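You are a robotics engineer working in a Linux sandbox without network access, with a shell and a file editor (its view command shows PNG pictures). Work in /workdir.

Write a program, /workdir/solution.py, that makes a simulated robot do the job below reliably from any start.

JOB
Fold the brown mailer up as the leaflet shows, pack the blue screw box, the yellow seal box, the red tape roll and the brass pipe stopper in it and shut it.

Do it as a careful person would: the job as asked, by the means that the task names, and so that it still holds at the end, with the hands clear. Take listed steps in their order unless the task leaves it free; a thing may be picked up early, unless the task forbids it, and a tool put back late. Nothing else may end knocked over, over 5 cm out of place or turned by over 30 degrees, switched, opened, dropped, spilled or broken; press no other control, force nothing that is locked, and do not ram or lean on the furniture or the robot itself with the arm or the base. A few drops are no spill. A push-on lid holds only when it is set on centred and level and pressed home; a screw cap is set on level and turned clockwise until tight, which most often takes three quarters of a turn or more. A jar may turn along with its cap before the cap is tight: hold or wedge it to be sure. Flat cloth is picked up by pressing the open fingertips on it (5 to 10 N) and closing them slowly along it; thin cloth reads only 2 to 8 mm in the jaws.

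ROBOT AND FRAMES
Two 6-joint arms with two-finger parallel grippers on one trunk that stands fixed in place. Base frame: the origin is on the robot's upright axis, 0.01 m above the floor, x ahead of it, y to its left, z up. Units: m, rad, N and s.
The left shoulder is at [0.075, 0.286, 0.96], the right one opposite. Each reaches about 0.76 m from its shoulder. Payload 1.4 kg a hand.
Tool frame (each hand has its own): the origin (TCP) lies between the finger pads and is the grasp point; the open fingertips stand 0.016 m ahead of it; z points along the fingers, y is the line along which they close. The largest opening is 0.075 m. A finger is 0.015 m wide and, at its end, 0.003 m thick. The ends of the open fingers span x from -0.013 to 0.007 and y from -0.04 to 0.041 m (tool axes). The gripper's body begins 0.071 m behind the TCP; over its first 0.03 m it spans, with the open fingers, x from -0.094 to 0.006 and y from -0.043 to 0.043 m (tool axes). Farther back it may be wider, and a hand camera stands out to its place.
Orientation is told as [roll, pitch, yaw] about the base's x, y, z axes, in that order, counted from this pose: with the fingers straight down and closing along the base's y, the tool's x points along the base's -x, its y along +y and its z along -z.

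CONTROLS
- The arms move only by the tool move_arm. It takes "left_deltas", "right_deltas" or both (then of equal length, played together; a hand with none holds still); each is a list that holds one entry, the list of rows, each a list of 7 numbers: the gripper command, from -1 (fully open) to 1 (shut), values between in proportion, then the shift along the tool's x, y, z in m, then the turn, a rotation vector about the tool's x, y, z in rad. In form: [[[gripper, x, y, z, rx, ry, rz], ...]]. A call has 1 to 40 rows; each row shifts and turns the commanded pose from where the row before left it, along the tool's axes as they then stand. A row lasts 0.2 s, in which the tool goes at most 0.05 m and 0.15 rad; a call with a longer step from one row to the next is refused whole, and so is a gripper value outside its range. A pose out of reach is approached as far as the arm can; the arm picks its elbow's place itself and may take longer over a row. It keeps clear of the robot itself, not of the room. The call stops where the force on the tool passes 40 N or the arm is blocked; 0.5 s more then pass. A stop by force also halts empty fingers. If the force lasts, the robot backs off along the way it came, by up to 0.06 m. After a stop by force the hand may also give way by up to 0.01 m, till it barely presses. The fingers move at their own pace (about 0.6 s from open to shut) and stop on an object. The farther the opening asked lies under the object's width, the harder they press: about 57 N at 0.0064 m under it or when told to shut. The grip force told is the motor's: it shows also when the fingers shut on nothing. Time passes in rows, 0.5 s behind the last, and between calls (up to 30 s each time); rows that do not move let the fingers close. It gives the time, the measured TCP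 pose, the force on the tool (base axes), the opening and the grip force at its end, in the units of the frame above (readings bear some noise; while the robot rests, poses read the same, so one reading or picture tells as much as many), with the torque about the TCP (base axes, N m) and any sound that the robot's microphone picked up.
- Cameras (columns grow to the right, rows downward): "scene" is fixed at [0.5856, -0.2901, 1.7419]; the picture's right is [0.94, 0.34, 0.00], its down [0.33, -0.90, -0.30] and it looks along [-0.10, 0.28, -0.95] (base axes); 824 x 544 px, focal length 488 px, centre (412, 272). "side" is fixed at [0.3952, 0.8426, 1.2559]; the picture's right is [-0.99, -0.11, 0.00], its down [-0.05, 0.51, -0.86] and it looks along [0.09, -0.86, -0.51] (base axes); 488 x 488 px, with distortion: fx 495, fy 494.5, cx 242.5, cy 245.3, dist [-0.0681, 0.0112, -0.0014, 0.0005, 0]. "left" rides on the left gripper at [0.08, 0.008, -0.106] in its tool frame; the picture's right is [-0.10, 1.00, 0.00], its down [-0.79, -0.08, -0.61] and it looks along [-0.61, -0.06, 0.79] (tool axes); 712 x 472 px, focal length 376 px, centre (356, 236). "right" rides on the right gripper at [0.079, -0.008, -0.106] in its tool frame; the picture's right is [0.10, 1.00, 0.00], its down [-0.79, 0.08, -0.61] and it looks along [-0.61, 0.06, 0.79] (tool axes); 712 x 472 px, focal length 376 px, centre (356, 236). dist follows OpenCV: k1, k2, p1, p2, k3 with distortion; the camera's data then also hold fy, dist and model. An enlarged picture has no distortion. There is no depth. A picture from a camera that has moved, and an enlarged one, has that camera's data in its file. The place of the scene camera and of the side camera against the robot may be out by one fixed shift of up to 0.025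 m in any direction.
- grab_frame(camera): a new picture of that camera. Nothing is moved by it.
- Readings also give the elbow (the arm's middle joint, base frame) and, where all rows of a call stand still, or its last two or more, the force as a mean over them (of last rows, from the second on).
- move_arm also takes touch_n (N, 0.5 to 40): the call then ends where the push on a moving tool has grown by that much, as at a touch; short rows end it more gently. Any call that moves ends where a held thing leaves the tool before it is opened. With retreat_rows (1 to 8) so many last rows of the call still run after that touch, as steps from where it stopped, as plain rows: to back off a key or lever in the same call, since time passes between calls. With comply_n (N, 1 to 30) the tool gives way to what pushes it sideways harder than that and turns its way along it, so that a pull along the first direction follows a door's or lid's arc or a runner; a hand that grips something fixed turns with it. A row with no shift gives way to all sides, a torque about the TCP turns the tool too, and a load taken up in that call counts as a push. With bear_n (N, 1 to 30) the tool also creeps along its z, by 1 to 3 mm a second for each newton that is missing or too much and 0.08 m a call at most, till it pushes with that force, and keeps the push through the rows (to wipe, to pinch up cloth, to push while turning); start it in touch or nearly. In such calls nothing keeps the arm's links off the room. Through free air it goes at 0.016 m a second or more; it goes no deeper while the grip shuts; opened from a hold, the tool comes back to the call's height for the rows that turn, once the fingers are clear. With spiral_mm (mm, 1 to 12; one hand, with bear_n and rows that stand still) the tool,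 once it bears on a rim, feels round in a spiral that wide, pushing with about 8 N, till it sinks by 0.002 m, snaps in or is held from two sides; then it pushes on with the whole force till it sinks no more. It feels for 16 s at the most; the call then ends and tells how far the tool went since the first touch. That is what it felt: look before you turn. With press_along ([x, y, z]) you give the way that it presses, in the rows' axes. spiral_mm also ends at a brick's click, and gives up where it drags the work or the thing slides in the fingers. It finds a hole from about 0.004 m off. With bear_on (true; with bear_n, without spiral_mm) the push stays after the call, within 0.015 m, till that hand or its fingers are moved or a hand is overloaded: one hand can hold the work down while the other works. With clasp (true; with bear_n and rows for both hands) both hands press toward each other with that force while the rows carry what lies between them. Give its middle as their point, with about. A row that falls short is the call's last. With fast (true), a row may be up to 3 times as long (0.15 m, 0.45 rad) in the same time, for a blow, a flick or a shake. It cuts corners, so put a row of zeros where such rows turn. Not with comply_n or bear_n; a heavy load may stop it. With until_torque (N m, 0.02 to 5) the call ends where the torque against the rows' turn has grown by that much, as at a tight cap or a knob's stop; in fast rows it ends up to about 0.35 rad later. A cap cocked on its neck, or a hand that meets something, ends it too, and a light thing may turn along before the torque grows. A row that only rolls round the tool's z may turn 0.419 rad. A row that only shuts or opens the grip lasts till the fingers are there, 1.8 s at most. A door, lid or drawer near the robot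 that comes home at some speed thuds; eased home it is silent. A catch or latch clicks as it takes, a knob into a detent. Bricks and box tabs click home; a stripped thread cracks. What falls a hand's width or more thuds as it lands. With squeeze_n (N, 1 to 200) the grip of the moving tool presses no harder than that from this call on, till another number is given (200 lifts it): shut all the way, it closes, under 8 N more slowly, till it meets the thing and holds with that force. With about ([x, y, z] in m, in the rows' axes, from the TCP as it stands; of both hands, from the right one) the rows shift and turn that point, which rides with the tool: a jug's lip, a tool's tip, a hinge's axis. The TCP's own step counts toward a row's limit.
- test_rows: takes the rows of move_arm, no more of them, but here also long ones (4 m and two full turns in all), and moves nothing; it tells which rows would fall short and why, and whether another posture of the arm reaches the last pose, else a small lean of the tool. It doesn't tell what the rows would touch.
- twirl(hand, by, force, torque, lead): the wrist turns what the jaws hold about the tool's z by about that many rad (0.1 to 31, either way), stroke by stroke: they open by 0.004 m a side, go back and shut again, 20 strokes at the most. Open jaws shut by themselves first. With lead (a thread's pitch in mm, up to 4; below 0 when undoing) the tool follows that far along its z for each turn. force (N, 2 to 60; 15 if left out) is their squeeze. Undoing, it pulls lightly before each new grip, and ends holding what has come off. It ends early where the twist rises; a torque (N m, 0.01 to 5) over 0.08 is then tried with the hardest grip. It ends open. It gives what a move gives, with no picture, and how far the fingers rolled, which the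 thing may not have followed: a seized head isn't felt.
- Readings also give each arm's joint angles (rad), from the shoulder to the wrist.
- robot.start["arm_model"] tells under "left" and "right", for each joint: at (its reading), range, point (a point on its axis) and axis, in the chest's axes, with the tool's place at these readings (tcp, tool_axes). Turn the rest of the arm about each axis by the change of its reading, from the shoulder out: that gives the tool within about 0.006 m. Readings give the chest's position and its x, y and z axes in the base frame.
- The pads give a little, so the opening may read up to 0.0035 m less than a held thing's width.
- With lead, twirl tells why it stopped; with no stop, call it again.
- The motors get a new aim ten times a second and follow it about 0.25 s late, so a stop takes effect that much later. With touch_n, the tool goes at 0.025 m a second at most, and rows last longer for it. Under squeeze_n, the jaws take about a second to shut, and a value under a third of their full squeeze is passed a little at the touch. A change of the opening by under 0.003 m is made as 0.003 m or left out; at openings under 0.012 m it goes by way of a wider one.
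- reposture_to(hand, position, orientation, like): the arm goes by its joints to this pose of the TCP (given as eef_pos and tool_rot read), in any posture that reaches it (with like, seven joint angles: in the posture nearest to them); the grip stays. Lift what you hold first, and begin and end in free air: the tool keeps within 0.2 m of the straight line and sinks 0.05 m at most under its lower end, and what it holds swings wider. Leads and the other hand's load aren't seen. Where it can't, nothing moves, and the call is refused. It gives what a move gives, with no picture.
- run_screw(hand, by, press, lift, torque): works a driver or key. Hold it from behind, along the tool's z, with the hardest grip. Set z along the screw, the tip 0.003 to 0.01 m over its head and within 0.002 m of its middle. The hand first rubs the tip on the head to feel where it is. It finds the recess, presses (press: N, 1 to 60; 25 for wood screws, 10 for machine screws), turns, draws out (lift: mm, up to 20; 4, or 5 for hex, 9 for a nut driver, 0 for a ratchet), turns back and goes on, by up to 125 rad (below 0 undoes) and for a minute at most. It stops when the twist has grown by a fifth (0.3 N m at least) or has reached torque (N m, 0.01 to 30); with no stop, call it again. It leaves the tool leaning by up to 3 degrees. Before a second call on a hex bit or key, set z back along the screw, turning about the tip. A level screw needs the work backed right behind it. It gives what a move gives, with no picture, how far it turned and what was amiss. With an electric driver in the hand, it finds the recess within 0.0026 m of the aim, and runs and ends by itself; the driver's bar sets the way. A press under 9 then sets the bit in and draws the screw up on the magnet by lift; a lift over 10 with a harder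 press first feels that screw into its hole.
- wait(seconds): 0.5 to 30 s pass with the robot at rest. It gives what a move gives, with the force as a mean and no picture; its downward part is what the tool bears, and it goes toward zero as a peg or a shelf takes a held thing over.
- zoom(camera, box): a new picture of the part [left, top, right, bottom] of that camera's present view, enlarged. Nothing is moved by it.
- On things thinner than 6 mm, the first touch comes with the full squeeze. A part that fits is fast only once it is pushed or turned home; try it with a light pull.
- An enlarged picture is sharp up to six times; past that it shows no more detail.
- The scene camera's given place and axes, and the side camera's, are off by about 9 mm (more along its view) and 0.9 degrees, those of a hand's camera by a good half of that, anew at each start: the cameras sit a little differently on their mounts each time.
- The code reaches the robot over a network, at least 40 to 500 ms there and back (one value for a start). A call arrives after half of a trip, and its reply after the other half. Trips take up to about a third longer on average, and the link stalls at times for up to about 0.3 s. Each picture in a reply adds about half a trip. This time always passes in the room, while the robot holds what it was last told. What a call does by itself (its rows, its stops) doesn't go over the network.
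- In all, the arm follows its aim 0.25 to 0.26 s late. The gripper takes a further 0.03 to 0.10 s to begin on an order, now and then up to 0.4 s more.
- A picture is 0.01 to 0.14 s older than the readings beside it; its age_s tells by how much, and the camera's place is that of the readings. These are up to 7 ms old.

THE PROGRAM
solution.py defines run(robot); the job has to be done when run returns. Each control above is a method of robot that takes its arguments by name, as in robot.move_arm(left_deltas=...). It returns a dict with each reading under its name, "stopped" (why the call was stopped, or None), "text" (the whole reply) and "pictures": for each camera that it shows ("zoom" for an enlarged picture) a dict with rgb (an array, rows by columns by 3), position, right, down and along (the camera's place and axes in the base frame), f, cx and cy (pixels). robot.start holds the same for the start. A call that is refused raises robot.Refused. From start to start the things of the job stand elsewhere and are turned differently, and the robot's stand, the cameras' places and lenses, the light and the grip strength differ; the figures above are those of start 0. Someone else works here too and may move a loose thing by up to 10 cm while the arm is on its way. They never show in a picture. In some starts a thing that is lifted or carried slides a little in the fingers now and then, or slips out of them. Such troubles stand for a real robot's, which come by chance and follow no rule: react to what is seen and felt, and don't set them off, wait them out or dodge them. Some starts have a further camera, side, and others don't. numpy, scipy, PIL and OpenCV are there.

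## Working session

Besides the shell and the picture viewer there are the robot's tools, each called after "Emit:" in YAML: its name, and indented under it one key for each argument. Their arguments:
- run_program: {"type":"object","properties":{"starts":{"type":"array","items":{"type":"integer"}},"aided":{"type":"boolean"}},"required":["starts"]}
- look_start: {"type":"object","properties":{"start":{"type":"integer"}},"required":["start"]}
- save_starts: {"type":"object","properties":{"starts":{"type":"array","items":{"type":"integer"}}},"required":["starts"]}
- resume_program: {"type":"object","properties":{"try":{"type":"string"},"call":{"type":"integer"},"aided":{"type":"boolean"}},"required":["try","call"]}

Start 0 reads:
t: 0.0
left_eef_pos: [0.266, 0.0644, 0.9748]
left_tool_rot: [0.0, -0.002, -0.002]
left_ft_force: [-0.3, 0.8, -0.6]
left_wrist_torque: [-0.04, -0.01, 0.01]
left_width: 0.075
left_grasp_force: 0.0
left_joint angles: [0.757, 0.272, 0.0, 1.536, 1.332, 1.573, 0.756]
left_elbow: [0.1261, 0.2381, 1.2141]
right_eef_pos: [0.3353, -0.209, 0.9534]
right_tool_rot: [0.005, -0.003, 0.002]
right_ft_force: [-0.3, -0.5, -0.8]
right_wrist_torque: [-0.01, 0.02, 0.0]
right_width: 0.075
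right_grasp_force: 0.1
right_joint angles: [0.276, 0.229, 0.0, 1.676, 1.234, 1.567, 0.274]
right_elbow: [0.1372, -0.278, 1.217]
chest position: [0.0001, -0.0, 0.9599]
chest axes: [[1.0, -0.0002, 0.0], [0.0002, 1.0, 0.0], [0.0, 0.0, 1.0]]
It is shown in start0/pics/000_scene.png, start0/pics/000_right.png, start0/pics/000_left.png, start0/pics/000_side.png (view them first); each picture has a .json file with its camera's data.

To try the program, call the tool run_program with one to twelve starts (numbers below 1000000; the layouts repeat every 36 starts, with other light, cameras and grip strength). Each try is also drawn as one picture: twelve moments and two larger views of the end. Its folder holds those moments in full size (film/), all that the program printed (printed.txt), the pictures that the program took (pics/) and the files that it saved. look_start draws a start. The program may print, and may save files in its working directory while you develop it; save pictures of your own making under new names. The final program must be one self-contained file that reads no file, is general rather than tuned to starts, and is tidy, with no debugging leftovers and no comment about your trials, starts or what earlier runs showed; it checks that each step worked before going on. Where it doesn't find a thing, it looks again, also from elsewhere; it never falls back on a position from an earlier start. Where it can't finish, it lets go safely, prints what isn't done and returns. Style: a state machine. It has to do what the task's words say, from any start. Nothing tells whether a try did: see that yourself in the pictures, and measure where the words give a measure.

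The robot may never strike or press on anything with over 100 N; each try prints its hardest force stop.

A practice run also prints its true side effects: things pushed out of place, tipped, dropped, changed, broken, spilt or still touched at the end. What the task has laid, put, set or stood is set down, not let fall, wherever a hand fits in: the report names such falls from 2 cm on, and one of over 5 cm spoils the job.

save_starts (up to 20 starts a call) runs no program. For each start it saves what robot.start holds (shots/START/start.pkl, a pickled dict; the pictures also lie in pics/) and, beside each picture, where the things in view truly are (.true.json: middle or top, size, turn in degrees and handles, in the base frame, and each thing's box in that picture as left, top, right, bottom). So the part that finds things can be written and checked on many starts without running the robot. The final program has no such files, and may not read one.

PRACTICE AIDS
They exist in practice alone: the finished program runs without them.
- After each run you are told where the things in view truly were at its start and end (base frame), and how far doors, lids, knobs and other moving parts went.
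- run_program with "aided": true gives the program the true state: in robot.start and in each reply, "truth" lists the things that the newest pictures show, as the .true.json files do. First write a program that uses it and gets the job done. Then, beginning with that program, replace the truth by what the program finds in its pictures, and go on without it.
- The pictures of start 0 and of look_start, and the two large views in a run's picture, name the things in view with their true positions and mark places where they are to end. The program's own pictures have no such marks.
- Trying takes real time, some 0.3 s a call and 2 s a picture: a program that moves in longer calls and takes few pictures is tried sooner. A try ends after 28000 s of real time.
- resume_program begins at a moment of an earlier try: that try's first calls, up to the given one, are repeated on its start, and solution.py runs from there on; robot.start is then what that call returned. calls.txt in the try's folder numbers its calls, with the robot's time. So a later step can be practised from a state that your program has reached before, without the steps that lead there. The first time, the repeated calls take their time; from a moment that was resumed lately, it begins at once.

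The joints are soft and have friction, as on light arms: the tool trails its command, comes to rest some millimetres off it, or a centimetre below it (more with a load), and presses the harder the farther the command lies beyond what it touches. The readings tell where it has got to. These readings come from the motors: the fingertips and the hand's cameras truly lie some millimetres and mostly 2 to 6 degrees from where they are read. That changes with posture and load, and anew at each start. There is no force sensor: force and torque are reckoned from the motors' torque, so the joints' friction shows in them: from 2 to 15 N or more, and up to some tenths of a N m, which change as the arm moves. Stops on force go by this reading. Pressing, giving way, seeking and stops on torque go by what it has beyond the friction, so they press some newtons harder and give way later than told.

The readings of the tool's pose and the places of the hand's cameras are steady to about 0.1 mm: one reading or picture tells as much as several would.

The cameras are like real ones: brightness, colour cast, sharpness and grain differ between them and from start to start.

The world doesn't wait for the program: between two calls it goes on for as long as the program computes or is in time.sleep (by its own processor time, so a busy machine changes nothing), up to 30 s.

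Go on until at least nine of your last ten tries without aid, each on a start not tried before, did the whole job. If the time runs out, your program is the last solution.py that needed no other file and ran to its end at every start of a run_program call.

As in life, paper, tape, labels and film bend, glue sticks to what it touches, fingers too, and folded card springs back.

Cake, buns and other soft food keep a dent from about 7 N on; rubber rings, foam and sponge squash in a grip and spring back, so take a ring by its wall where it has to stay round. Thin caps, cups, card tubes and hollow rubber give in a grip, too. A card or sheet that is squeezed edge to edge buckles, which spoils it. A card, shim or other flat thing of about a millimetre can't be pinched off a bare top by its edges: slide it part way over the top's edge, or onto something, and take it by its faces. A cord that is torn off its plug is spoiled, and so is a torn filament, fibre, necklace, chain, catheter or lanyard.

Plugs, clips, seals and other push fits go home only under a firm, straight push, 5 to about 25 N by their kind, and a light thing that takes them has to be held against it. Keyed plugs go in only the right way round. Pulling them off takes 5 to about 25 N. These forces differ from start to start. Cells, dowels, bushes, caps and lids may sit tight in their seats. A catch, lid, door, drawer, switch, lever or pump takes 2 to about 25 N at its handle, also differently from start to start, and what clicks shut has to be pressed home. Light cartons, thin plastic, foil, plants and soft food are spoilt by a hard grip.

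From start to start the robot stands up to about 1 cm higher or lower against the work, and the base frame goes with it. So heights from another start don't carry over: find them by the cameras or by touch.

```bash
cd /workdir && ls -laR . | head -50 && for f in start0/pics/*.json; do echo $f; cat $f; echo; done; nproc; free -g; python3 -V; pip list 2>/dev/null
```

```text
.:
total 16
drwxr-xr-x  4 agent agent 4096 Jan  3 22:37 .
drwxr-xr-x 22 root  root  4096 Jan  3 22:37 ..
drwxr-xr-x  2 agent agent 4096 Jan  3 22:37 pics
drwxr-xr-x  3 agent agent 4096 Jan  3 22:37 start0

./pics:
total 8
drwxr-xr-x 2 agent agent 4096 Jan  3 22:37 .
drwxr-xr-x 4 agent agent 4096 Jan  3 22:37 ..

./start0:
total 12
drwxr-xr-x 3 agent agent 4096 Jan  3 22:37 .
drwxr-xr-x 4 agent agent 4096 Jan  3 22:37 ..
drwxr-xr-x 2 agent agent 4096 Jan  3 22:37 pics

./start0/pics:
total 1812
drwxr-xr-x 2 agent agent   4096 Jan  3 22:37 .
drwxr-xr-x 3 agent agent   4096 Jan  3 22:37 ..
-rw-r--r-- 1 agent agent    198 Jan  1  1970 000_left.json
-rw-r--r-- 1 agent agent 396139 Jan  1  1970 000_left.png
-rw-r--r-- 1 agent agent    197 Jan  1  1970 000_right.json
-rw-r--r-- 1 agent agent 443659 Jan  1  1970 000_right.png
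-rw-r--r-- 1 agent agent    197 Jan  1  1970 000_scene.json
-rw-r--r-- 1 agent agent 701533 Jan  1  1970 000_scene.png
-rw-r--r-- 1 agent agent    277 Jan  1  1970 000_side.json
-rw-r--r-- 1 agent agent 279261 Jan  1  1970 000_side.png
start0/pics/000_left.json
{"position": [0.1855, 0.0708, 1.0803], "right": [0.0996, 0.995, 0.0012], "down": [0.7853, -0.0793, 0.6139], "along": [0.6109, -0.0602, -0.7894], "f": 376.3, "cx": 356.0, "cy": 236.0, "age_s": 0.028}
start0/pics/000_right.json
{"position": [0.2561, -0.217, 1.0592], "right": [-0.0995, 0.995, 0.0054], "down": [0.7853, 0.0752, 0.6146], "along": [0.6111, 0.0654, -0.7889], "f": 376.3, "cx": 356.0, "cy": 236.0, "age_s": 0.015}
start0/pics/000_scene.json
{"position": [0.5856, -0.2901, 1.7419], "right": [0.9396, 0.3423, 0.0], "down": [0.3266, -0.8964, -0.2998], "along": [-0.1026, 0.2817, -0.954], "f": 488.2, "cx": 412.0, "cy": 272.0, "age_s": 0.078}
start0/pics/000_side.json
{"position": [0.3952, 0.8426, 1.2559], "right": [-0.9943, -0.1062, 0.0], "down": [-0.054, 0.5055, -0.8611], "along": [0.0915, -0.8563, -0.5084], "f": 495.0, "cx": 242.5, "cy": 245.3, "fy": 494.5, "dist": [-0.0681, 0.0112, -0.0014, 0.0005, 0], "model": "radial", "age_s": 0.115}
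2
               total        used        free      shared  buff/cache   available
Mem:               3           0           3           0           0           3
Swap:              0           0           0
Python 3.13.15
```

View /workdir/start0/pics/000_scene.png

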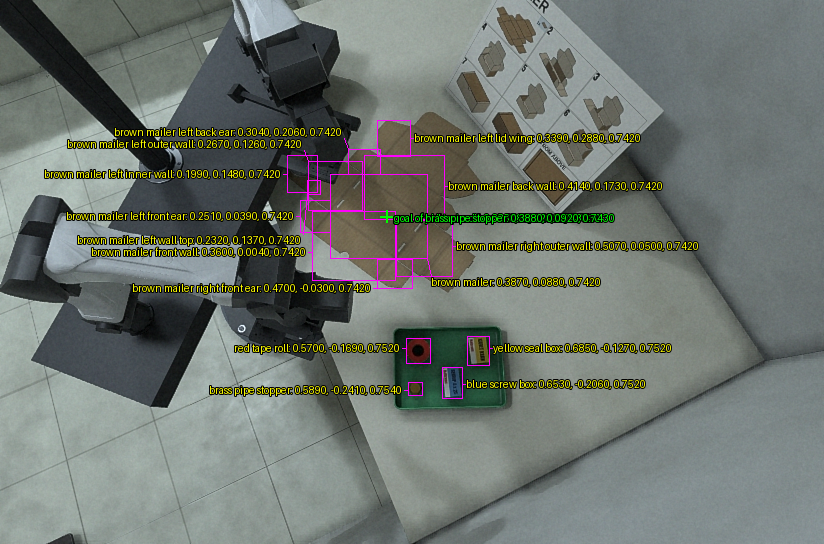

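View /workdir/start0/pics/000_right.png

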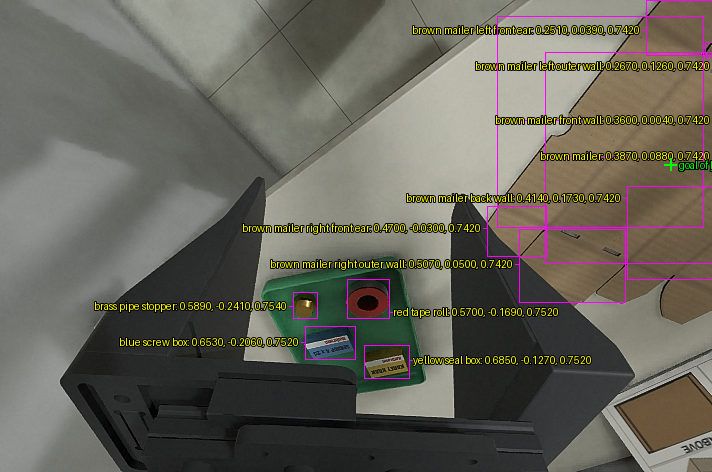

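View /workdir/start0/pics/000_left.png

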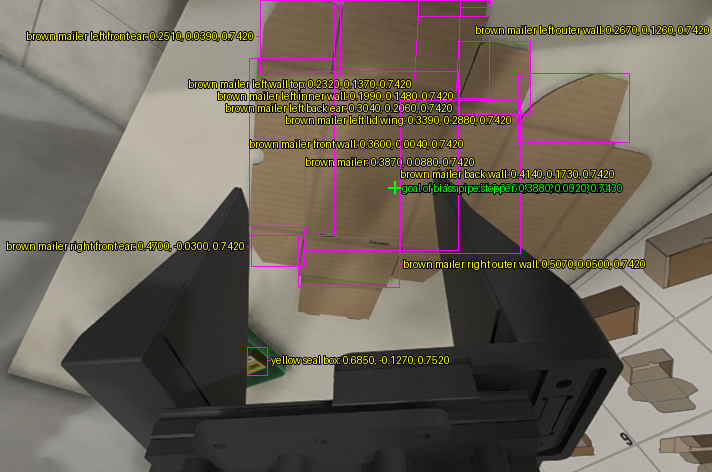

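View /workdir/start0/pics/000_side.png

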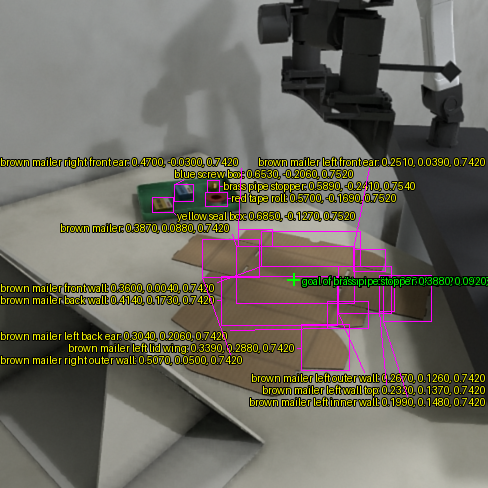

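Emit:
save_starts:
  starts: [0,1,2,3,4,5,6,7,8,9,10,11,12,13,14,15,16,17]

```text
shots/0: start.pkl, pics/000_scene.true.json, pics/000_right.true.json, pics/000_left.true.json, pics/000_side.true.json
shots/1: start.pkl, pics/000_scene.true.json, pics/000_right.true.json, pics/000_left.true.json, pics/000_side.true.json
shots/2: start.pkl, pics/000_scene.true.json, pics/000_right.true.json, pics/000_left.true.json, pics/000_side.true.json
shots/3: start.pkl, pics/000_scene.true.json, pics/000_right.true.json, pics/000_left.true.json, pics/000_side.true.json
shots/4: start.pkl, pics/000_scene.true.json, pics/000_right.true.json, pics/000_left.true.json, pics/000_side.true.json
shots/5: start.pkl, pics/000_scene.true.json, pics/000_right.true.json, pics/000_left.true.json, pics/000_side.true.json
shots/6: start.pkl, pics/000_scene.true.json, pics/000_right.true.json, pics/000_left.true.json, pics/000_side.true.json
shots/7: start.pkl, pics/000_scene.true.json, pics/000_right.true.json, pics/000_left.true.json, pics/000_side.true.json
shots/8: start.pkl, pics/000_scene.true.json, pics/000_right.true.json, pics/000_left.true.json, pics/000_side.true.json
shots/9: start.pkl, pics/000_scene.true.json, pics/000_right.true.json, pics/000_left.true.json, pics/000_side.true.json
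shots/10: start.pkl, pics/000_scene.true.json, pics/000_right.true.json, pics/000_left.true.json, pics/000_side.true.json
shots/11: start.pkl, pics/000_scene.true.json, pics/000_right.true.json, pics/000_left.true.json, pics/000_side.true.json
shots/12: start.pkl, pics/000_scene.true.json, pics/000_right.true.json, pics/000_left.true.json, pics/000_side.true.json
shots/13: start.pkl, pics/000_scene.true.json, pics/000_right.true.json, pics/000_left.true.json, pics/000_side.true.json
shots/14: start.pkl, pics/000_scene.true.json, pics/000_right.true.json, pics/000_left.true.json, pics/000_side.true.json
shots/15: start.pkl, pics/000_scene.true.json, pics/000_right.true.json, pics/000_left.true.json, pics/000_side.true.json
shots/16: start.pkl, pics/000_scene.true.json, pics/000_right.true.json, pics/000_left.true.json, pics/000_side.true.json
shots/17: start.pkl, pics/000_scene.true.json, pics/000_right.true.json, pics/000_left.true.json, pics/000_side.true.json
```

```bash
cd /workdir && ls -la shots/0 shots/0/pics && cat shots/0/pics/000_scene.true.json && python3 -c "
import pickle
d=pickle.load(open('shots/0/start.pkl','rb'))
for k,v in d.items():
    if k=='pictures':
        for c,p in v.items():
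            print(c,{a:(b if a!='rgb' else b.shape) for a,b in p.items()})
    else: print(k,v)
"; python3 -c "
import numpy,scipy,cv2,PIL;print(numpy.__version__,scipy.__version__,cv2.__version__,PIL.__version__)
import matplotlib"; python3 -c "import mujoco"; which gcc g++ cc
```

```text
shots/0:
total 4000
drwxr-xr-x  3 agent agent    4096 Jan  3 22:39 .
drwxr-xr-x 20 agent agent    4096 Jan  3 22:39 ..
drwxr-xr-x  2 agent agent    4096 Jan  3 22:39 pics
-rw-r--r--  1 agent agent 4080714 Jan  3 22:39 start.pkl

shots/0/pics:
total 1788
drwxr-xr-x 2 agent agent   4096 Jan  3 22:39 .
drwxr-xr-x 3 agent agent   4096 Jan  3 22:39 ..
-rw-r--r-- 1 agent agent    198 Jan  1  1970 000_left.json
-rw-r--r-- 1 agent agent 382299 Jan  1  1970 000_left.png
-rw-r--r-- 1 agent agent   3252 Jan  1  1970 000_left.true.json
-rw-r--r-- 1 agent agent    197 Jan  1  1970 000_right.json
-rw-r--r-- 1 agent agent 437737 Jan  1  1970 000_right.png
-rw-r--r-- 1 agent agent   3233 Jan  1  1970 000_right.true.json
-rw-r--r-- 1 agent agent    197 Jan  1  1970 000_scene.json
-rw-r--r-- 1 agent agent 707396 Jan  1  1970 000_scene.png
-rw-r--r-- 1 agent agent   3356 Jan  1  1970 000_scene.true.json
-rw-r--r-- 1 agent agent    277 Jan  1  1970 000_side.json
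-rw-r--r-- 1 agent agent 254504 Jan  1  1970 000_side.png
-rw-r--r-- 1 agent agent   3356 Jan  1  1970 000_side.true.json
{"time_s": 0.0, "things": [{"name": "brown mailer", "centre": [0.387, 0.088, 0.742], "size": [0.186, 0.113, 0.003], "yaw": -18.0, "tilt": 0, "foot_top_z": [0.74, 0.743], "box": [330, 174, 427, 258]}, {"name": "blue screw box", "centre": [0.653, -0.206, 0.752], "size": [0.056, 0.032, 0.016], "yaw": -65.0, "tilt": 0, "foot_top_z": [0.744, 0.76], "box": [442, 367, 462, 398]}, {"name": "brown mailer inside", "top": [0.388, 0.092, 0.743], "size": [0.142, 0.086], "yaw": -18.0}, {"name": "yellow seal box", "centre": [0.685, -0.127, 0.752], "size": [0.052, 0.036, 0.016], "yaw": -65.0, "tilt": 0, "foot_top_z": [0.744, 0.76], "box": [467, 336, 489, 365]}, {"name": "red tape roll", "centre": [0.57, -0.169, 0.752], "size": [0.046, 0.048, 0.016], "yaw": -69.0, "tilt": 0, "foot_top_z": [0.744, 0.76], "box": [406, 338, 430, 363]}, {"name": "brass pipe stopper", "centre": [0.589, -0.241, 0.754], "size": [0.029, 0.025, 0.02], "yaw": -69.0, "tilt": 0, "foot_top_z": [0.744, 0.764], "box": [408, 382, 422, 395]}, {"name": "brown mailer left front ear", "centre": [0.251, 0.039, 0.742], "handles": [[0.233, 0.049, 0.742]], "moves": "turns", "axis": [0.3, 0.95, 0.0], "pivot": [0.274, 0.03, 0.742], "now": -0.0, "shut_open": [90.0, 0.0], "box": [300, 200, 330, 232]}, {"name": "brown mailer left outer wall", "centre": [0.267, 0.126, 0.742], "moves": "turns", "axis": [0.3, 0.95, 0.0], "pivot": [0.298, 0.116, 0.742], "now": -0.0, "shut_open": [90.0, 0.0], "box": [308, 161, 362, 210]}, {"name": "brown mailer left wall top", "centre": [0.232, 0.137, 0.742], "moves": "turns", "axis": [0.3, 0.95, 0.0], "pivot": [0.236, 0.136, 0.742], "now": 0.0, "shut_open": [90.0, 0.0], "box": [307,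 180, 320, 194]}, {"name": "brown mailer left inner wall", "centre": [0.199, 0.148, 0.742], "handles": [[0.176, 0.155, 0.742]], "moves": "turns", "axis": [0.3, 0.95, 0.0], "pivot": [0.229, 0.138, 0.742], "now": 0.0, "shut_open": [90.0, 0.0], "box": [287, 155, 317, 192]}, {"name": "brown mailer front wall", "centre": [0.36, 0.004, 0.742], "moves": "turns", "axis": [-0.95, 0.3, 0.0], "pivot": [0.37, 0.034, 0.742], "now": 0.0, "shut_open": [90.0, 0.0], "box": [312, 211, 395, 280]}, {"name": "brown mailer left back ear", "centre": [0.304, 0.206, 0.742], "handles": [[0.284, 0.209, 0.742]], "moves": "turns", "axis": [0.3, 0.95, 0.0], "pivot": [0.328, 0.201, 0.742], "now": 0.0, "shut_open": [90.0, 0.0], "box": [348, 149, 380, 174]}, {"name": "brown mailer back wall", "centre": [0.414, 0.173, 0.742], "moves": "turns", "axis": [0.95, -0.3, 0.0], "pivot": [0.404, 0.142, 0.742], "now": -0.0, "shut_open": [90.0, 0.0], "box": [364, 155, 444, 219]}, {"name": "brown mailer right front ear", "centre": [0.47, -0.03, 0.742], "handles": [[0.489, -0.032, 0.742]], "moves": "turns", "axis": [-0.3, -0.95, 0.0], "pivot": [0.445, -0.025, 0.742], "now": -0.0, "shut_open": [90.0, 0.0], "box": [377, 259, 412, 288]}, {"name": "brown mailer left lid wing", "centre": [0.339, 0.288, 0.742], "handles": [[0.32, 0.306, 0.742]], "moves": "turns", "axis": [0.3, 0.95, 0.0], "pivot": [0.362, 0.28, 0.742], "now": 0.0, "shut_open": [90.0, 0.0], "box": [377, 120, 410, 156]}, {"name": "brown mailer right outer wall", "centre": [0.507, 0.05, 0.742], "moves": "turns", "axis": [-0.3, -0.95, 0.0], "pivot": [0.476, 0.06, 0.742], "now": -0.0, "shut_open": [90.0, 0.0], "box": [396, 220, 452, 276]}]}stopped None
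text t: 0.0
left_eef_pos: [0.266, 0.0644, 0.9748]
left_tool_rot: [0.0, -0.002, -0.002]
left_ft_force: [-0.3, 0.8, -0.6]
left_wrist_torque: [-0.04, -0.01, 0.01]
left_width: 0.075
left_grasp_force: 0.0
left_joint angles: [0.757, 0.272, 0.0, 1.536, 1.332, 1.573, 0.756]
left_elbow: [0.1261, 0.2381, 1.2141]
right_eef_pos: [0.3353, -0.209, 0.9534]
right_tool_rot: [0.005, -0.003, 0.002]
right_ft_force: [-0.3, -0.5, -0.8]
right_wrist_torque: [-0.01, 0.02, 0.0]
right_width: 0.075
right_grasp_force: 0.1
right_joint angles: [0.276, 0.229, 0.0, 1.676, 1.234, 1.567, 0.274]
right_elbow: [0.1372, -0.278, 1.217]
chest position: [0.0001, -0.0, 0.9599]
chest axes: [[1.0, -0.0002, 0.0], [0.0002, 1.0, 0.0], [0.0, 0.0, 1.0]]
t 0.0
left_eef_pos [0.266, 0.0644, 0.9748]
left_tool_rot [0.0, -0.002, -0.002]
left_ft_force [-0.3, 0.8, -0.6]
left_wrist_torque [-0.04, -0.01, 0.01]
left_width 0.075
left_grasp_force 0.0
left_joint angles [0.757, 0.272, 0.0, 1.536, 1.332, 1.573, 0.756]
left_elbow [0.1261, 0.2381, 1.2141]
right_eef_pos [0.3353, -0.209, 0.9534]
right_tool_rot [0.005, -0.003, 0.002]
right_ft_force [-0.3, -0.5, -0.8]
right_wrist_torque [-0.01, 0.02, 0.0]
right_width 0.075
right_grasp_force 0.1
right_joint angles [0.276, 0.229, 0.0, 1.676, 1.234, 1.567, 0.274]
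right_elbow [0.1372, -0.278, 1.217]
chest position [0.0001, -0.0, 0.9599]
chest axes [[1.0, -0.0002, 0.0], [0.0002, 1.0, 0.0], [0.0, 0.0, 1.0]]
scene {'position': array([ 0.5856, -0.2901,  1.7419]), 'right': array([0.9396, 0.3423, 0.    ]), 'down': array([ 0.3266, -0.8964, -0.2998]), 'along': array([-0.1026,  0.2817, -0.954 ]), 'f': 488.2, 'cx': 412.0, 'cy': 272.0, 'age_s': 0.078, 'rgb': (544, 824, 3)}
right {'position': array([ 0.2561, -0.217 ,  1.0592]), 'right': array([-0.0995,  0.995 ,  0.0054]), 'down': array([0.7853, 0.0752, 0.6146]), 'along': array([ 0.6111,  0.0654, -0.7889]), 'f': 376.3, 'cx': 356.0, 'cy': 236.0, 'age_s': 0.015, 'rgb': (472, 712, 3)}
left {'position': array([0.1855, 0.0708, 1.0803]), 'right': array([0.0996, 0.995 , 0.0012]), 'down': array([ 0.7853, -0.0793,  0.6139]), 'along': array([ 0.6109, -0.0602, -0.7894]), 'f': 376.3, 'cx': 356.0, 'cy': 236.0, 'age_s': 0.028, 'rgb': (472, 712, 3)}
side {'position': array([0.3952, 0.8426, 1.2559]), 'right': array([-0.9943, -0.1062,  0.    ]), 'down': array([-0.054 ,  0.5055, -0.8611]), 'along': array([ 0.0915, -0.8563, -0.5084]), 'f': 495.0, 'cx': 242.5, 'cy': 245.3, 'fy': 494.5, 'dist': array([-0.0681,  0.0112, -0.0014,  0.0005,  0.    ]), 'model': 'radial', 'age_s': 0.115, 'rgb': (488, 488, 3)}
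arm_model {'left': {'at': [0.7573, 0.27175, 0.0, 1.53554, 1.33238, 1.57272, 0.75538], 'range': [[-2.58309, 3.01942], [-1.53589, 2.05949], [0.0, 0.0], [0.03491, 3.05433], [-1.53589, 1.53589], [0.03491, 3.10669], [-2.05949, 2.05949]], 'point': [[0.06, 0.3, -0.0409], [0.0745, 0.2862, 0.0], [0.0745, 0.2862, 0.0], [0.126, 0.2375, 0.2543], [0.3093, 0.0643, 0.2552], [0.3381, 0.0371, 0.1813], [0.3095, 0.0642, 0.1459]], 'axis': [[0.0, 0.0, -1.0], [0.687, 0.7267, 0.0], [0.0, 0.0, 0.0], [0.687, 0.7267, 0.0], [0.687, 0.7267, 0.0], [0.7267, -0.687, 0.0018], [-0.0026, -0.0002, 1.0]], 'slides': [False, False, False, False, False, False, False], 'tcp': [0.2659, 0.0643, 0.0148], 'tool_axes': [[-1.0, 0.002, -0.0026], [0.002, 1.0, 0.0002], [0.0026, 0.0002, -1.0]]}, 'right': {'at': [0.27646, 0.22916, 0.0, 1.67499, 1.23342, 1.56678, 0.27419], 'range': [[-2.58309, 3.01942], [-1.53589, 2.05949], [0.0, 0.0], [0.03491, 3.05433], [-1.53589, 1.53589], [0.03491, 3.10669], [-2.05949, 2.05949]], 'point': [[0.06, -0.3, -0.0409], [0.0792, -0.2945, 0.0], [0.0792, -0.2945, 0.0], [0.1369, -0.2781, 0.2571], [0.3786, -0.2096, 0.2336], [0.4168, -0.1988, 0.1598], [0.3789, -0.2094, 0.1243]], 'axis': [[0.0, 0.0, 1.0], [-0.273, 0.962, 0.0], [0.0, 0.0, 0.0], [-0.273, 0.962, 0.0], [-0.273, 0.962, 0.0], [-0.962, -0.273, -0.004], [0.0028, 0.0049, -1.0]], 'slides': [False, False, False, False, False, False, False], 'tcp': [0.3353, -0.2088, -0.0068], 'tool_axes': [[-1.0, -0.0022, -0.0028], [-0.0022, 1.0, 0.0049], [0.0028, 0.0049, -1.0]]}}
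2.3.5 1.16.1 4.12.0 12.3.0Traceback (most recent call last):
  File "<string>", line 3, in <module>
    import matplotlib
ModuleNotFoundError: No module named 'matplotlib'
which: no gcc in (/usr/local/sbin:/usr/local/bin:/usr/sbin:/usr/bin:/sbin:/bin)
which: no g++ in (/usr/local/sbin:/usr/local/bin:/usr/sbin:/usr/bin:/sbin:/bin)
which: no cc in (/usr/local/sbin:/usr/local/bin:/usr/sbin:/usr/bin:/sbin:/bin)
```

View /workdir/pics/sheet0.png

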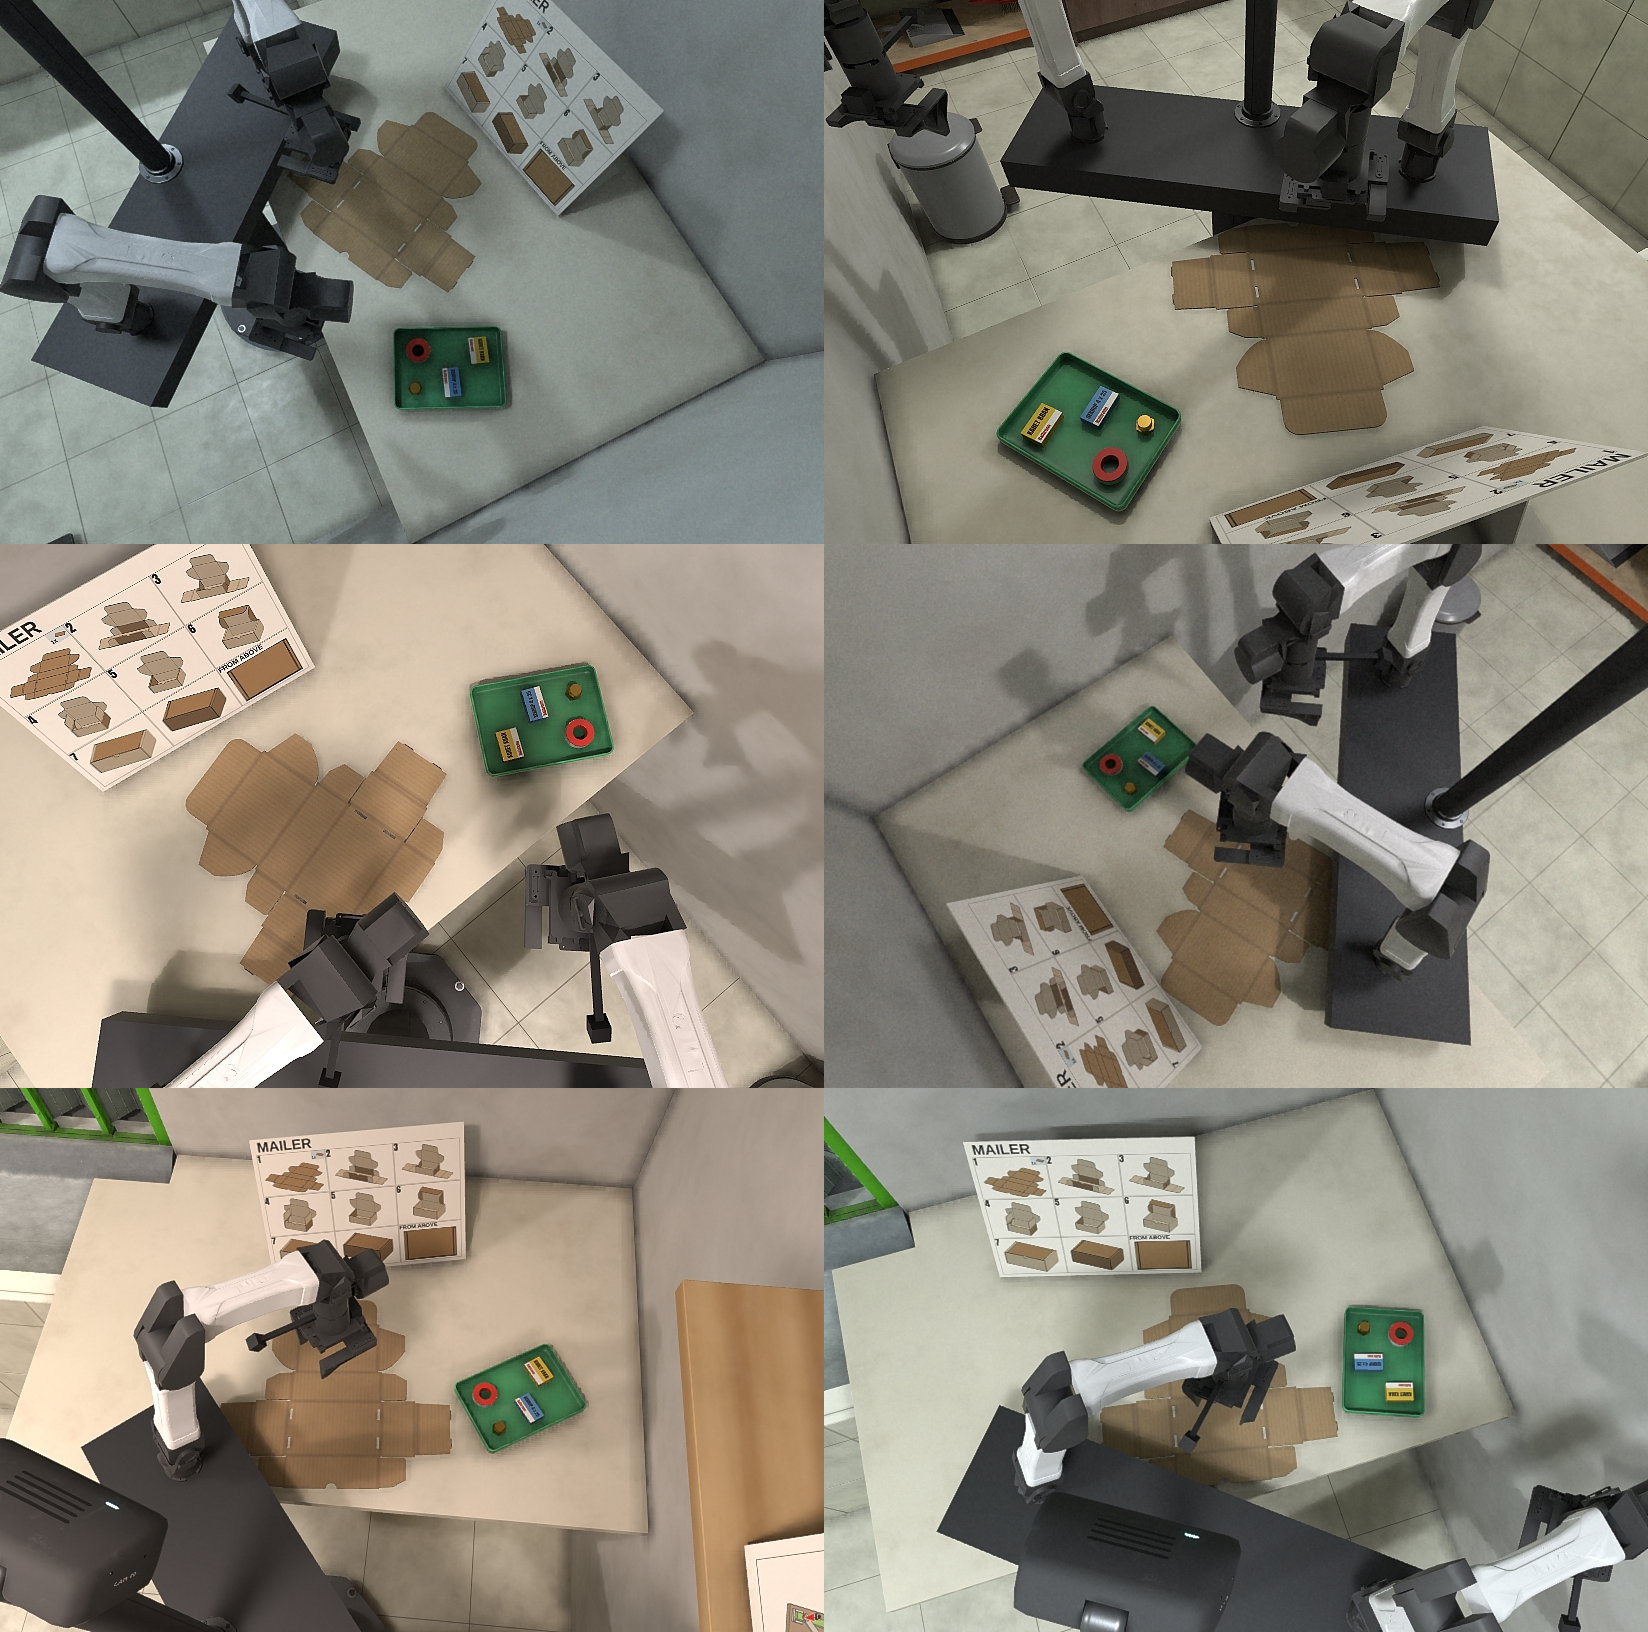

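Emit:
save_starts:
  starts: [18,19,20,21,22,23,24,25,26,27,28,29,30,31,32,33,34,35,36,37]

```text
shots/18: start.pkl, pics/000_scene.true.json, pics/000_right.true.json, pics/000_left.true.json, pics/000_side.true.json
shots/19: start.pkl, pics/000_scene.true.json, pics/000_right.true.json, pics/000_left.true.json, pics/000_side.true.json
shots/20: start.pkl, pics/000_scene.true.json, pics/000_right.true.json, pics/000_left.true.json, pics/000_side.true.json
shots/21: start.pkl, pics/000_scene.true.json, pics/000_right.true.json, pics/000_left.true.json, pics/000_side.true.json
shots/22: start.pkl, pics/000_scene.true.json, pics/000_right.true.json, pics/000_left.true.json, pics/000_side.true.json
shots/23: start.pkl, pics/000_scene.true.json, pics/000_right.true.json, pics/000_left.true.json, pics/000_side.true.json
shots/24: start.pkl, pics/000_scene.true.json, pics/000_right.true.json, pics/000_left.true.json, pics/000_side.true.json
shots/25: start.pkl, pics/000_scene.true.json, pics/000_right.true.json, pics/000_left.true.json, pics/000_side.true.json
shots/26: start.pkl, pics/000_scene.true.json, pics/000_right.true.json, pics/000_left.true.json, pics/000_side.true.json
shots/27: start.pkl, pics/000_scene.true.json, pics/000_right.true.json, pics/000_left.true.json, pics/000_side.true.json
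shots/28: start.pkl, pics/000_scene.true.json, pics/000_right.true.json, pics/000_left.true.json, pics/000_side.true.json
shots/29: start.pkl, pics/000_scene.true.json, pics/000_right.true.json, pics/000_left.true.json, pics/000_side.true.json
shots/30: start.pkl, pics/000_scene.true.json, pics/000_right.true.json, pics/000_left.true.json, pics/000_side.true.json
shots/31: start.pkl, pics/000_scene.true.json, pics/000_right.true.json, pics/000_left.true.json, pics/000_side.true.json
shots/32: start.pkl, pics/000_scene.true.json, pics/000_right.true.json, pics/000_left.true.json, pics/000_side.true.json
shots/33: start.pkl, pics/000_scene.true.json, pics/000_right.true.json, pics/000_left.true.json, pics/000_side.true.json
shots/34: start.pkl, pics/000_scene.true.json, pics/000_right.true.json, pics/000_left.true.json, pics/000_side.true.json
shots/35: start.pkl, pics/000_scene.true.json, pics/000_right.true.json, pics/000_left.true.json, pics/000_side.true.json
shots/36: start.pkl, pics/000_scene.true.json, pics/000_right.true.json, pics/000_left.true.json, pics/000_side.true.json
shots/37: start.pkl, pics/000_scene.true.json, pics/000_right.true.json, pics/000_left.true.json, pics/000_side.true.json
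```

```bash
cd /workdir && cat > tab.py <<'E'
import json,glob,pickle,numpy as np
names=set()
for i in range(38):
    T={}
    for f in glob.glob(f'shots/{i}/pics/*.true.json'):
        for t in json.load(open(f))['things']: T[t['name']]=t
    names|=set(T)
    d=pickle.load(open(f'shots/{i}/start.pkl','rb'))
    m=T['brown mailer']
    s=f"{i:2d} M {m['centre']} {m['size']} {m['yaw']:5.0f} ax{T['brown mailer back wall']['axis'][:2] if 'brown mailer back wall' in T else None}"
    for n in ['blue screw box','yellow seal box','red tape roll','brass pipe stopper']:
        s+=f" |{T[n]['centre'][:2]}" if n in T else ' |none'
    s+=f" side={'side' in d['pictures']} cam={np.round(d['pictures']['scene']['position'],2)} f={d['pictures']['scene']['f']:.0f} {'dist' in d['pictures']['scene']}"
    print(s)
print(names)
E
python3 tab.py
```

```text
 0 M [0.387, 0.088, 0.742] [0.186, 0.113, 0.003]   -18 ax[0.95, -0.3] |[0.653, -0.206] |[0.685, -0.127] |[0.57, -0.169] |[0.589, -0.241] side=True cam=[ 0.59 -0.29  1.74] f=488 False
 1 M [0.246, 0.128, 0.754] [0.186, 0.113, 0.003]   -75 ax[0.27, -0.96] |[0.552, -0.145] |[0.592, -0.22] |[0.634, -0.105] |[0.567, -0.073] side=True cam=[0.9  0.11 1.63] f=623 False
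 2 M [0.42, 0.111, 0.757] [0.186, 0.113, 0.003]   -30 ax[0.87, -0.5] |[0.725, -0.186] |[0.65, -0.148] |[0.681, -0.266] |[0.755, -0.254] side=True cam=[ 0.39 -0.01  1.8 ] f=602 False
 3 M [0.297, 0.175, 0.761] [0.186, 0.113, 0.003]   -25 ax[0.9, -0.43] |[0.579, -0.061] |[0.594, -0.144] |[0.67, -0.049] |[0.616, 0.003] side=True cam=[0.34 0.37 1.74] f=467 False
 4 M [0.328, 0.239, 0.758] [0.186, 0.113, 0.003]   -35 ax[0.82, -0.58] |[0.665, 0.049] |[0.731, 0.101] |[0.611, 0.122] |[0.592, 0.05] side=True cam=[ 0.15 -0.27  2.15] f=747 False
 5 M [0.301, 0.061, 0.743] [0.186, 0.113, 0.003]   -64 ax[0.45, -0.89] |[0.519, -0.175] |[0.482, -0.25] |[0.6, -0.217] |[0.586, -0.144] side=True cam=[-0.02 -0.08  2.19] f=747 False
 6 M [0.324, 0.151, 0.749] [0.186, 0.113, 0.003]   -45 ax[0.7, -0.71] |[0.62, -0.127] |[0.553, -0.076] |[0.563, -0.198] |[0.637, -0.199] side=True cam=[ 0.09 -0.22  1.76] f=747 False
 7 M [0.343, 0.153, 0.761] [0.186, 0.113, 0.003]   -78 ax[0.21, -0.98] |[0.62, -0.083] |[0.593, -0.163] |[0.706, -0.115] |[0.682, -0.044] side=True cam=[0.58 0.24 1.74] f=517 False
 8 M [0.377, 0.176, 0.743] [0.186, 0.113, 0.003]   -23 ax[0.92, -0.39] |[0.57, -0.204] |[0.654, -0.203] |[0.572, -0.113] |[0.513, -0.158] side=True cam=[0.74 0.43 1.7 ] f=544 False
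 9 M [0.34, 0.115, 0.743] [0.186, 0.113, 0.003]   -38 ax[0.79, -0.61] |[0.561, -0.103] |[0.577, -0.185] |[0.651, -0.088] |[0.596, -0.038] side=True cam=[ 0.22 -0.37  2.1 ] f=747 False
10 M [0.298, 0.148, 0.745] [0.186, 0.113, 0.003]   -59 ax[0.52, -0.86] |[0.659, -0.074] |[0.682, 0.006] |[0.572, -0.046] |[0.598, -0.116] side=True cam=[ 0.27 -0.2   2.08] f=747 False
11 M [0.287, 0.149, 0.757] [0.186, 0.113, 0.003]    -4 ax[1.0, -0.07] |[0.621, -0.153] |[0.689, -0.203] |[0.678, -0.082] |[0.603, -0.082] side=True cam=[ 0.16 -0.28  2.11] f=747 False
12 M [0.326, 0.052, 0.759] [0.186, 0.113, 0.003]   -19 ax[0.95, -0.32] |[0.638, -0.144] |[0.566, -0.188] |[0.683, -0.223] |[0.711, -0.154] side=True cam=[ 0.49 -0.19  1.75] f=491 False
13 M [0.274, 0.173, 0.745] [0.186, 0.113, 0.003]   -40 ax[0.77, -0.64] |[0.659, -0.024] |[0.579, -0.052] |[0.685, -0.112] |[0.728, -0.05] side=True cam=[0.04 0.01 1.45] f=407 False
14 M [0.319, 0.146, 0.748] [0.186, 0.113, 0.003]   -68 ax[0.38, -0.92] |[0.603, -0.211] |[0.682, -0.241] |[0.639, -0.127] |[0.567, -0.146] side=True cam=[0.73 0.05 1.77] f=588 False
15 M [0.362, 0.045, 0.751] [0.186, 0.113, 0.003]   -73 ax[0.29, -0.96] |[0.676, -0.213] |[0.656, -0.131] |[0.586, -0.231] |[0.643, -0.279] side=True cam=[ 0.36 -0.46  2.01] f=685 False
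16 M [0.356, 0.179, 0.745] [0.186, 0.113, 0.003]   -33 ax[0.84, -0.54] |[0.648, -0.071] |[0.733, -0.069] |[0.649, 0.02] |[0.59, -0.025] side=True cam=[ 0.41 -0.06  1.76] f=590 False
17 M [0.4, 0.046, 0.749] [0.186, 0.113, 0.003]   -78 ax[0.21, -0.98] |[0.754, -0.18] |[0.715, -0.106] |[0.672, -0.22] |[0.739, -0.252] side=True cam=[ 0.46 -0.23  1.7 ] f=493 False
18 M [0.334, 0.157, 0.754] [0.186, 0.113, 0.003]   -57 ax[0.55, -0.84] |[0.541, -0.129] |[0.569, -0.209] |[0.628, -0.102] |[0.566, -0.06] side=True cam=[ 0.1  -0.18  1.78] f=705 False
19 M [0.297, 0.177, 0.752] [0.186, 0.113, 0.003]   -34 ax[0.83, -0.56] |[0.648, -0.022] |[0.578, -0.07] |[0.697, -0.099] |[0.721, -0.029] side=True cam=[0.61 0.42 1.69] f=550 False
20 M [0.323, 0.13, 0.76] [0.186, 0.113, 0.003]   -52 ax[0.62, -0.79] |[0.643, -0.18] |[0.66, -0.098] |[0.554, -0.158] |[0.585, -0.226] side=True cam=[0.39 0.25 1.81] f=505 False
21 M [0.388, 0.072, 0.753] [0.186, 0.113, 0.003]   -29 ax[0.87, -0.49] |[0.659, -0.21] |[0.727, -0.259] |[0.714, -0.138] |[0.64, -0.139] side=True cam=[0.64 0.13 1.75] f=527 False
22 M [0.379, 0.079, 0.757] [0.186, 0.113, 0.003]   -75 ax[0.26, -0.96] |[0.622, -0.189] |[0.675, -0.124] |[0.553, -0.129] |[0.55, -0.204] side=True cam=[ 0.01 -0.33  2.09] f=747 False
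23 M [0.334, 0.185, 0.744] [0.186, 0.113, 0.003]   -73 ax[0.29, -0.96] |[0.65, -0.122] |[0.672, -0.04] |[0.563, -0.095] |[0.59, -0.164] side=True cam=[ 0.33 -0.33  1.77] f=530 False
24 M [0.334, 0.247, 0.755] [0.186, 0.113, 0.003]   -66 ax[0.41, -0.91] |[0.651, 0.08] |[0.661, -0.003] |[0.742, 0.088] |[0.691, 0.142] side=True cam=[0.28 0.56 2.16] f=663 False
25 M [0.296, 0.097, 0.742] [0.186, 0.113, 0.003]   -51 ax[0.62, -0.78] |[0.569, -0.167] |[0.59, -0.249] |[0.658, -0.148] |[0.6, -0.1] side=True cam=[ 0.31 -0.37  2.05] f=637 False
26 M [0.312, 0.154, 0.742] [0.186, 0.113, 0.003]   -12 ax[0.98, -0.21] |[0.633, -0.058] |[0.611, -0.139] |[0.72, -0.084] |[0.693, -0.015] side=True cam=[ 0.39 -0.23  1.74] f=522 False
27 M [0.438, -0.1, 0.752] [0.186, 0.113, 0.003]   -70 ax[0.35, -0.94] |[0.472, -0.546] |[0.546, -0.508] |[0.433, -0.464] |[0.4, -0.531] side=True cam=[ 0.57 -0.09  1.8 ] f=432 False
28 M [0.338, 0.215, 0.76] [0.186, 0.113, 0.003]   -26 ax[0.9, -0.43] |[0.598, -0.052] |[0.68, -0.069] |[0.619, 0.036] |[0.551, 0.005] side=True cam=[0.38 0.47 1.7 ] f=480 False
29 M [0.365, 0.048, 0.75] [0.186, 0.113, 0.003]   -21 ax[0.93, -0.36] |[0.683, -0.183] |[0.621, -0.127] |[0.619, -0.249] |[0.693, -0.256] side=True cam=[ 0.21 -0.13  2.11] f=747 False
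30 M [0.319, 0.12, 0.748] [0.186, 0.113, 0.003]   -70 ax[0.34, -0.94] |[0.576, -0.108] |[0.656, -0.08] |[0.549, -0.021] |[0.507, -0.083] side=True cam=[ 0.44 -0.22  2.02] f=747 False
31 M [0.38, 0.208, 0.761] [0.186, 0.113, 0.003]   -88 ax[0.03, -1.0] |[0.632, -0.174] |[0.551, -0.15] |[0.603, -0.26] |[0.673, -0.235] side=True cam=[ 0.49 -0.09  1.85] f=443 False
32 M [0.244, 0.22, 0.753] [0.186, 0.113, 0.003]   -23 ax[0.92, -0.39] |[0.62, -0.013] |[0.672, 0.053] |[0.55, 0.046] |[0.548, -0.028] side=True cam=[ 0.28 -0.19  1.82] f=638 False
33 M [0.355, 0.037, 0.753] [0.186, 0.113, 0.003]   -67 ax[0.39, -0.92] |[0.567, -0.235] |[0.546, -0.317] |[0.655, -0.261] |[0.627, -0.192] side=True cam=[ 0.53 -0.    1.76] f=519 False
34 M [0.306, 0.069, 0.761] [0.186, 0.113, 0.003]   -27 ax[0.89, -0.46] |[0.601, -0.21] |[0.676, -0.172] |[0.562, -0.128] |[0.529, -0.194] side=True cam=[0.83 0.29 1.66] f=534 False
35 M [0.268, 0.253, 0.748] [0.186, 0.113, 0.003]   -62 ax[0.47, -0.88] |[0.664, 0.053] |[0.586, 0.021] |[0.696, -0.033] |[0.734, 0.031] side=True cam=[ 0.17 -0.13  1.8 ] f=539 False
36 M [0.387, 0.088, 0.757] [0.186, 0.113, 0.003]   -18 ax[0.95, -0.3] |[0.653, -0.206] |[0.685, -0.127] |[0.57, -0.169] |[0.589, -0.241] side=True cam=[ 0.43 -0.16  1.8 ] f=447 False
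37 M [0.246, 0.128, 0.746] [0.186, 0.113, 0.003]   -75 ax[0.27, -0.96] |[0.552, -0.145] |[0.592, -0.22] |[0.634, -0.105] |[0.567, -0.073] side=True cam=[0.91 0.03 1.56] f=607 False
{'yellow seal box', 'brown mailer lid', 'blue screw box', 'brown mailer right front ear', 'brown mailer left inner wall', 'brass pipe stopper', 'brown mailer left back ear', 'brown mailer right outer wall', 'brown mailer front wall', 'brown mailer', 'brown mailer back wall', 'brown mailer tuck flap', 'brown mailer inside', 'brown mailer left outer wall', 'brown mailer right lid wing', 'brown mailer right wall top', 'brown mailer left front ear', 'brown mailer left lid wing', 'red tape roll', 'brown mailer right inner wall', 'brown mailer right back ear', 'brown mailer left wall top'}
```

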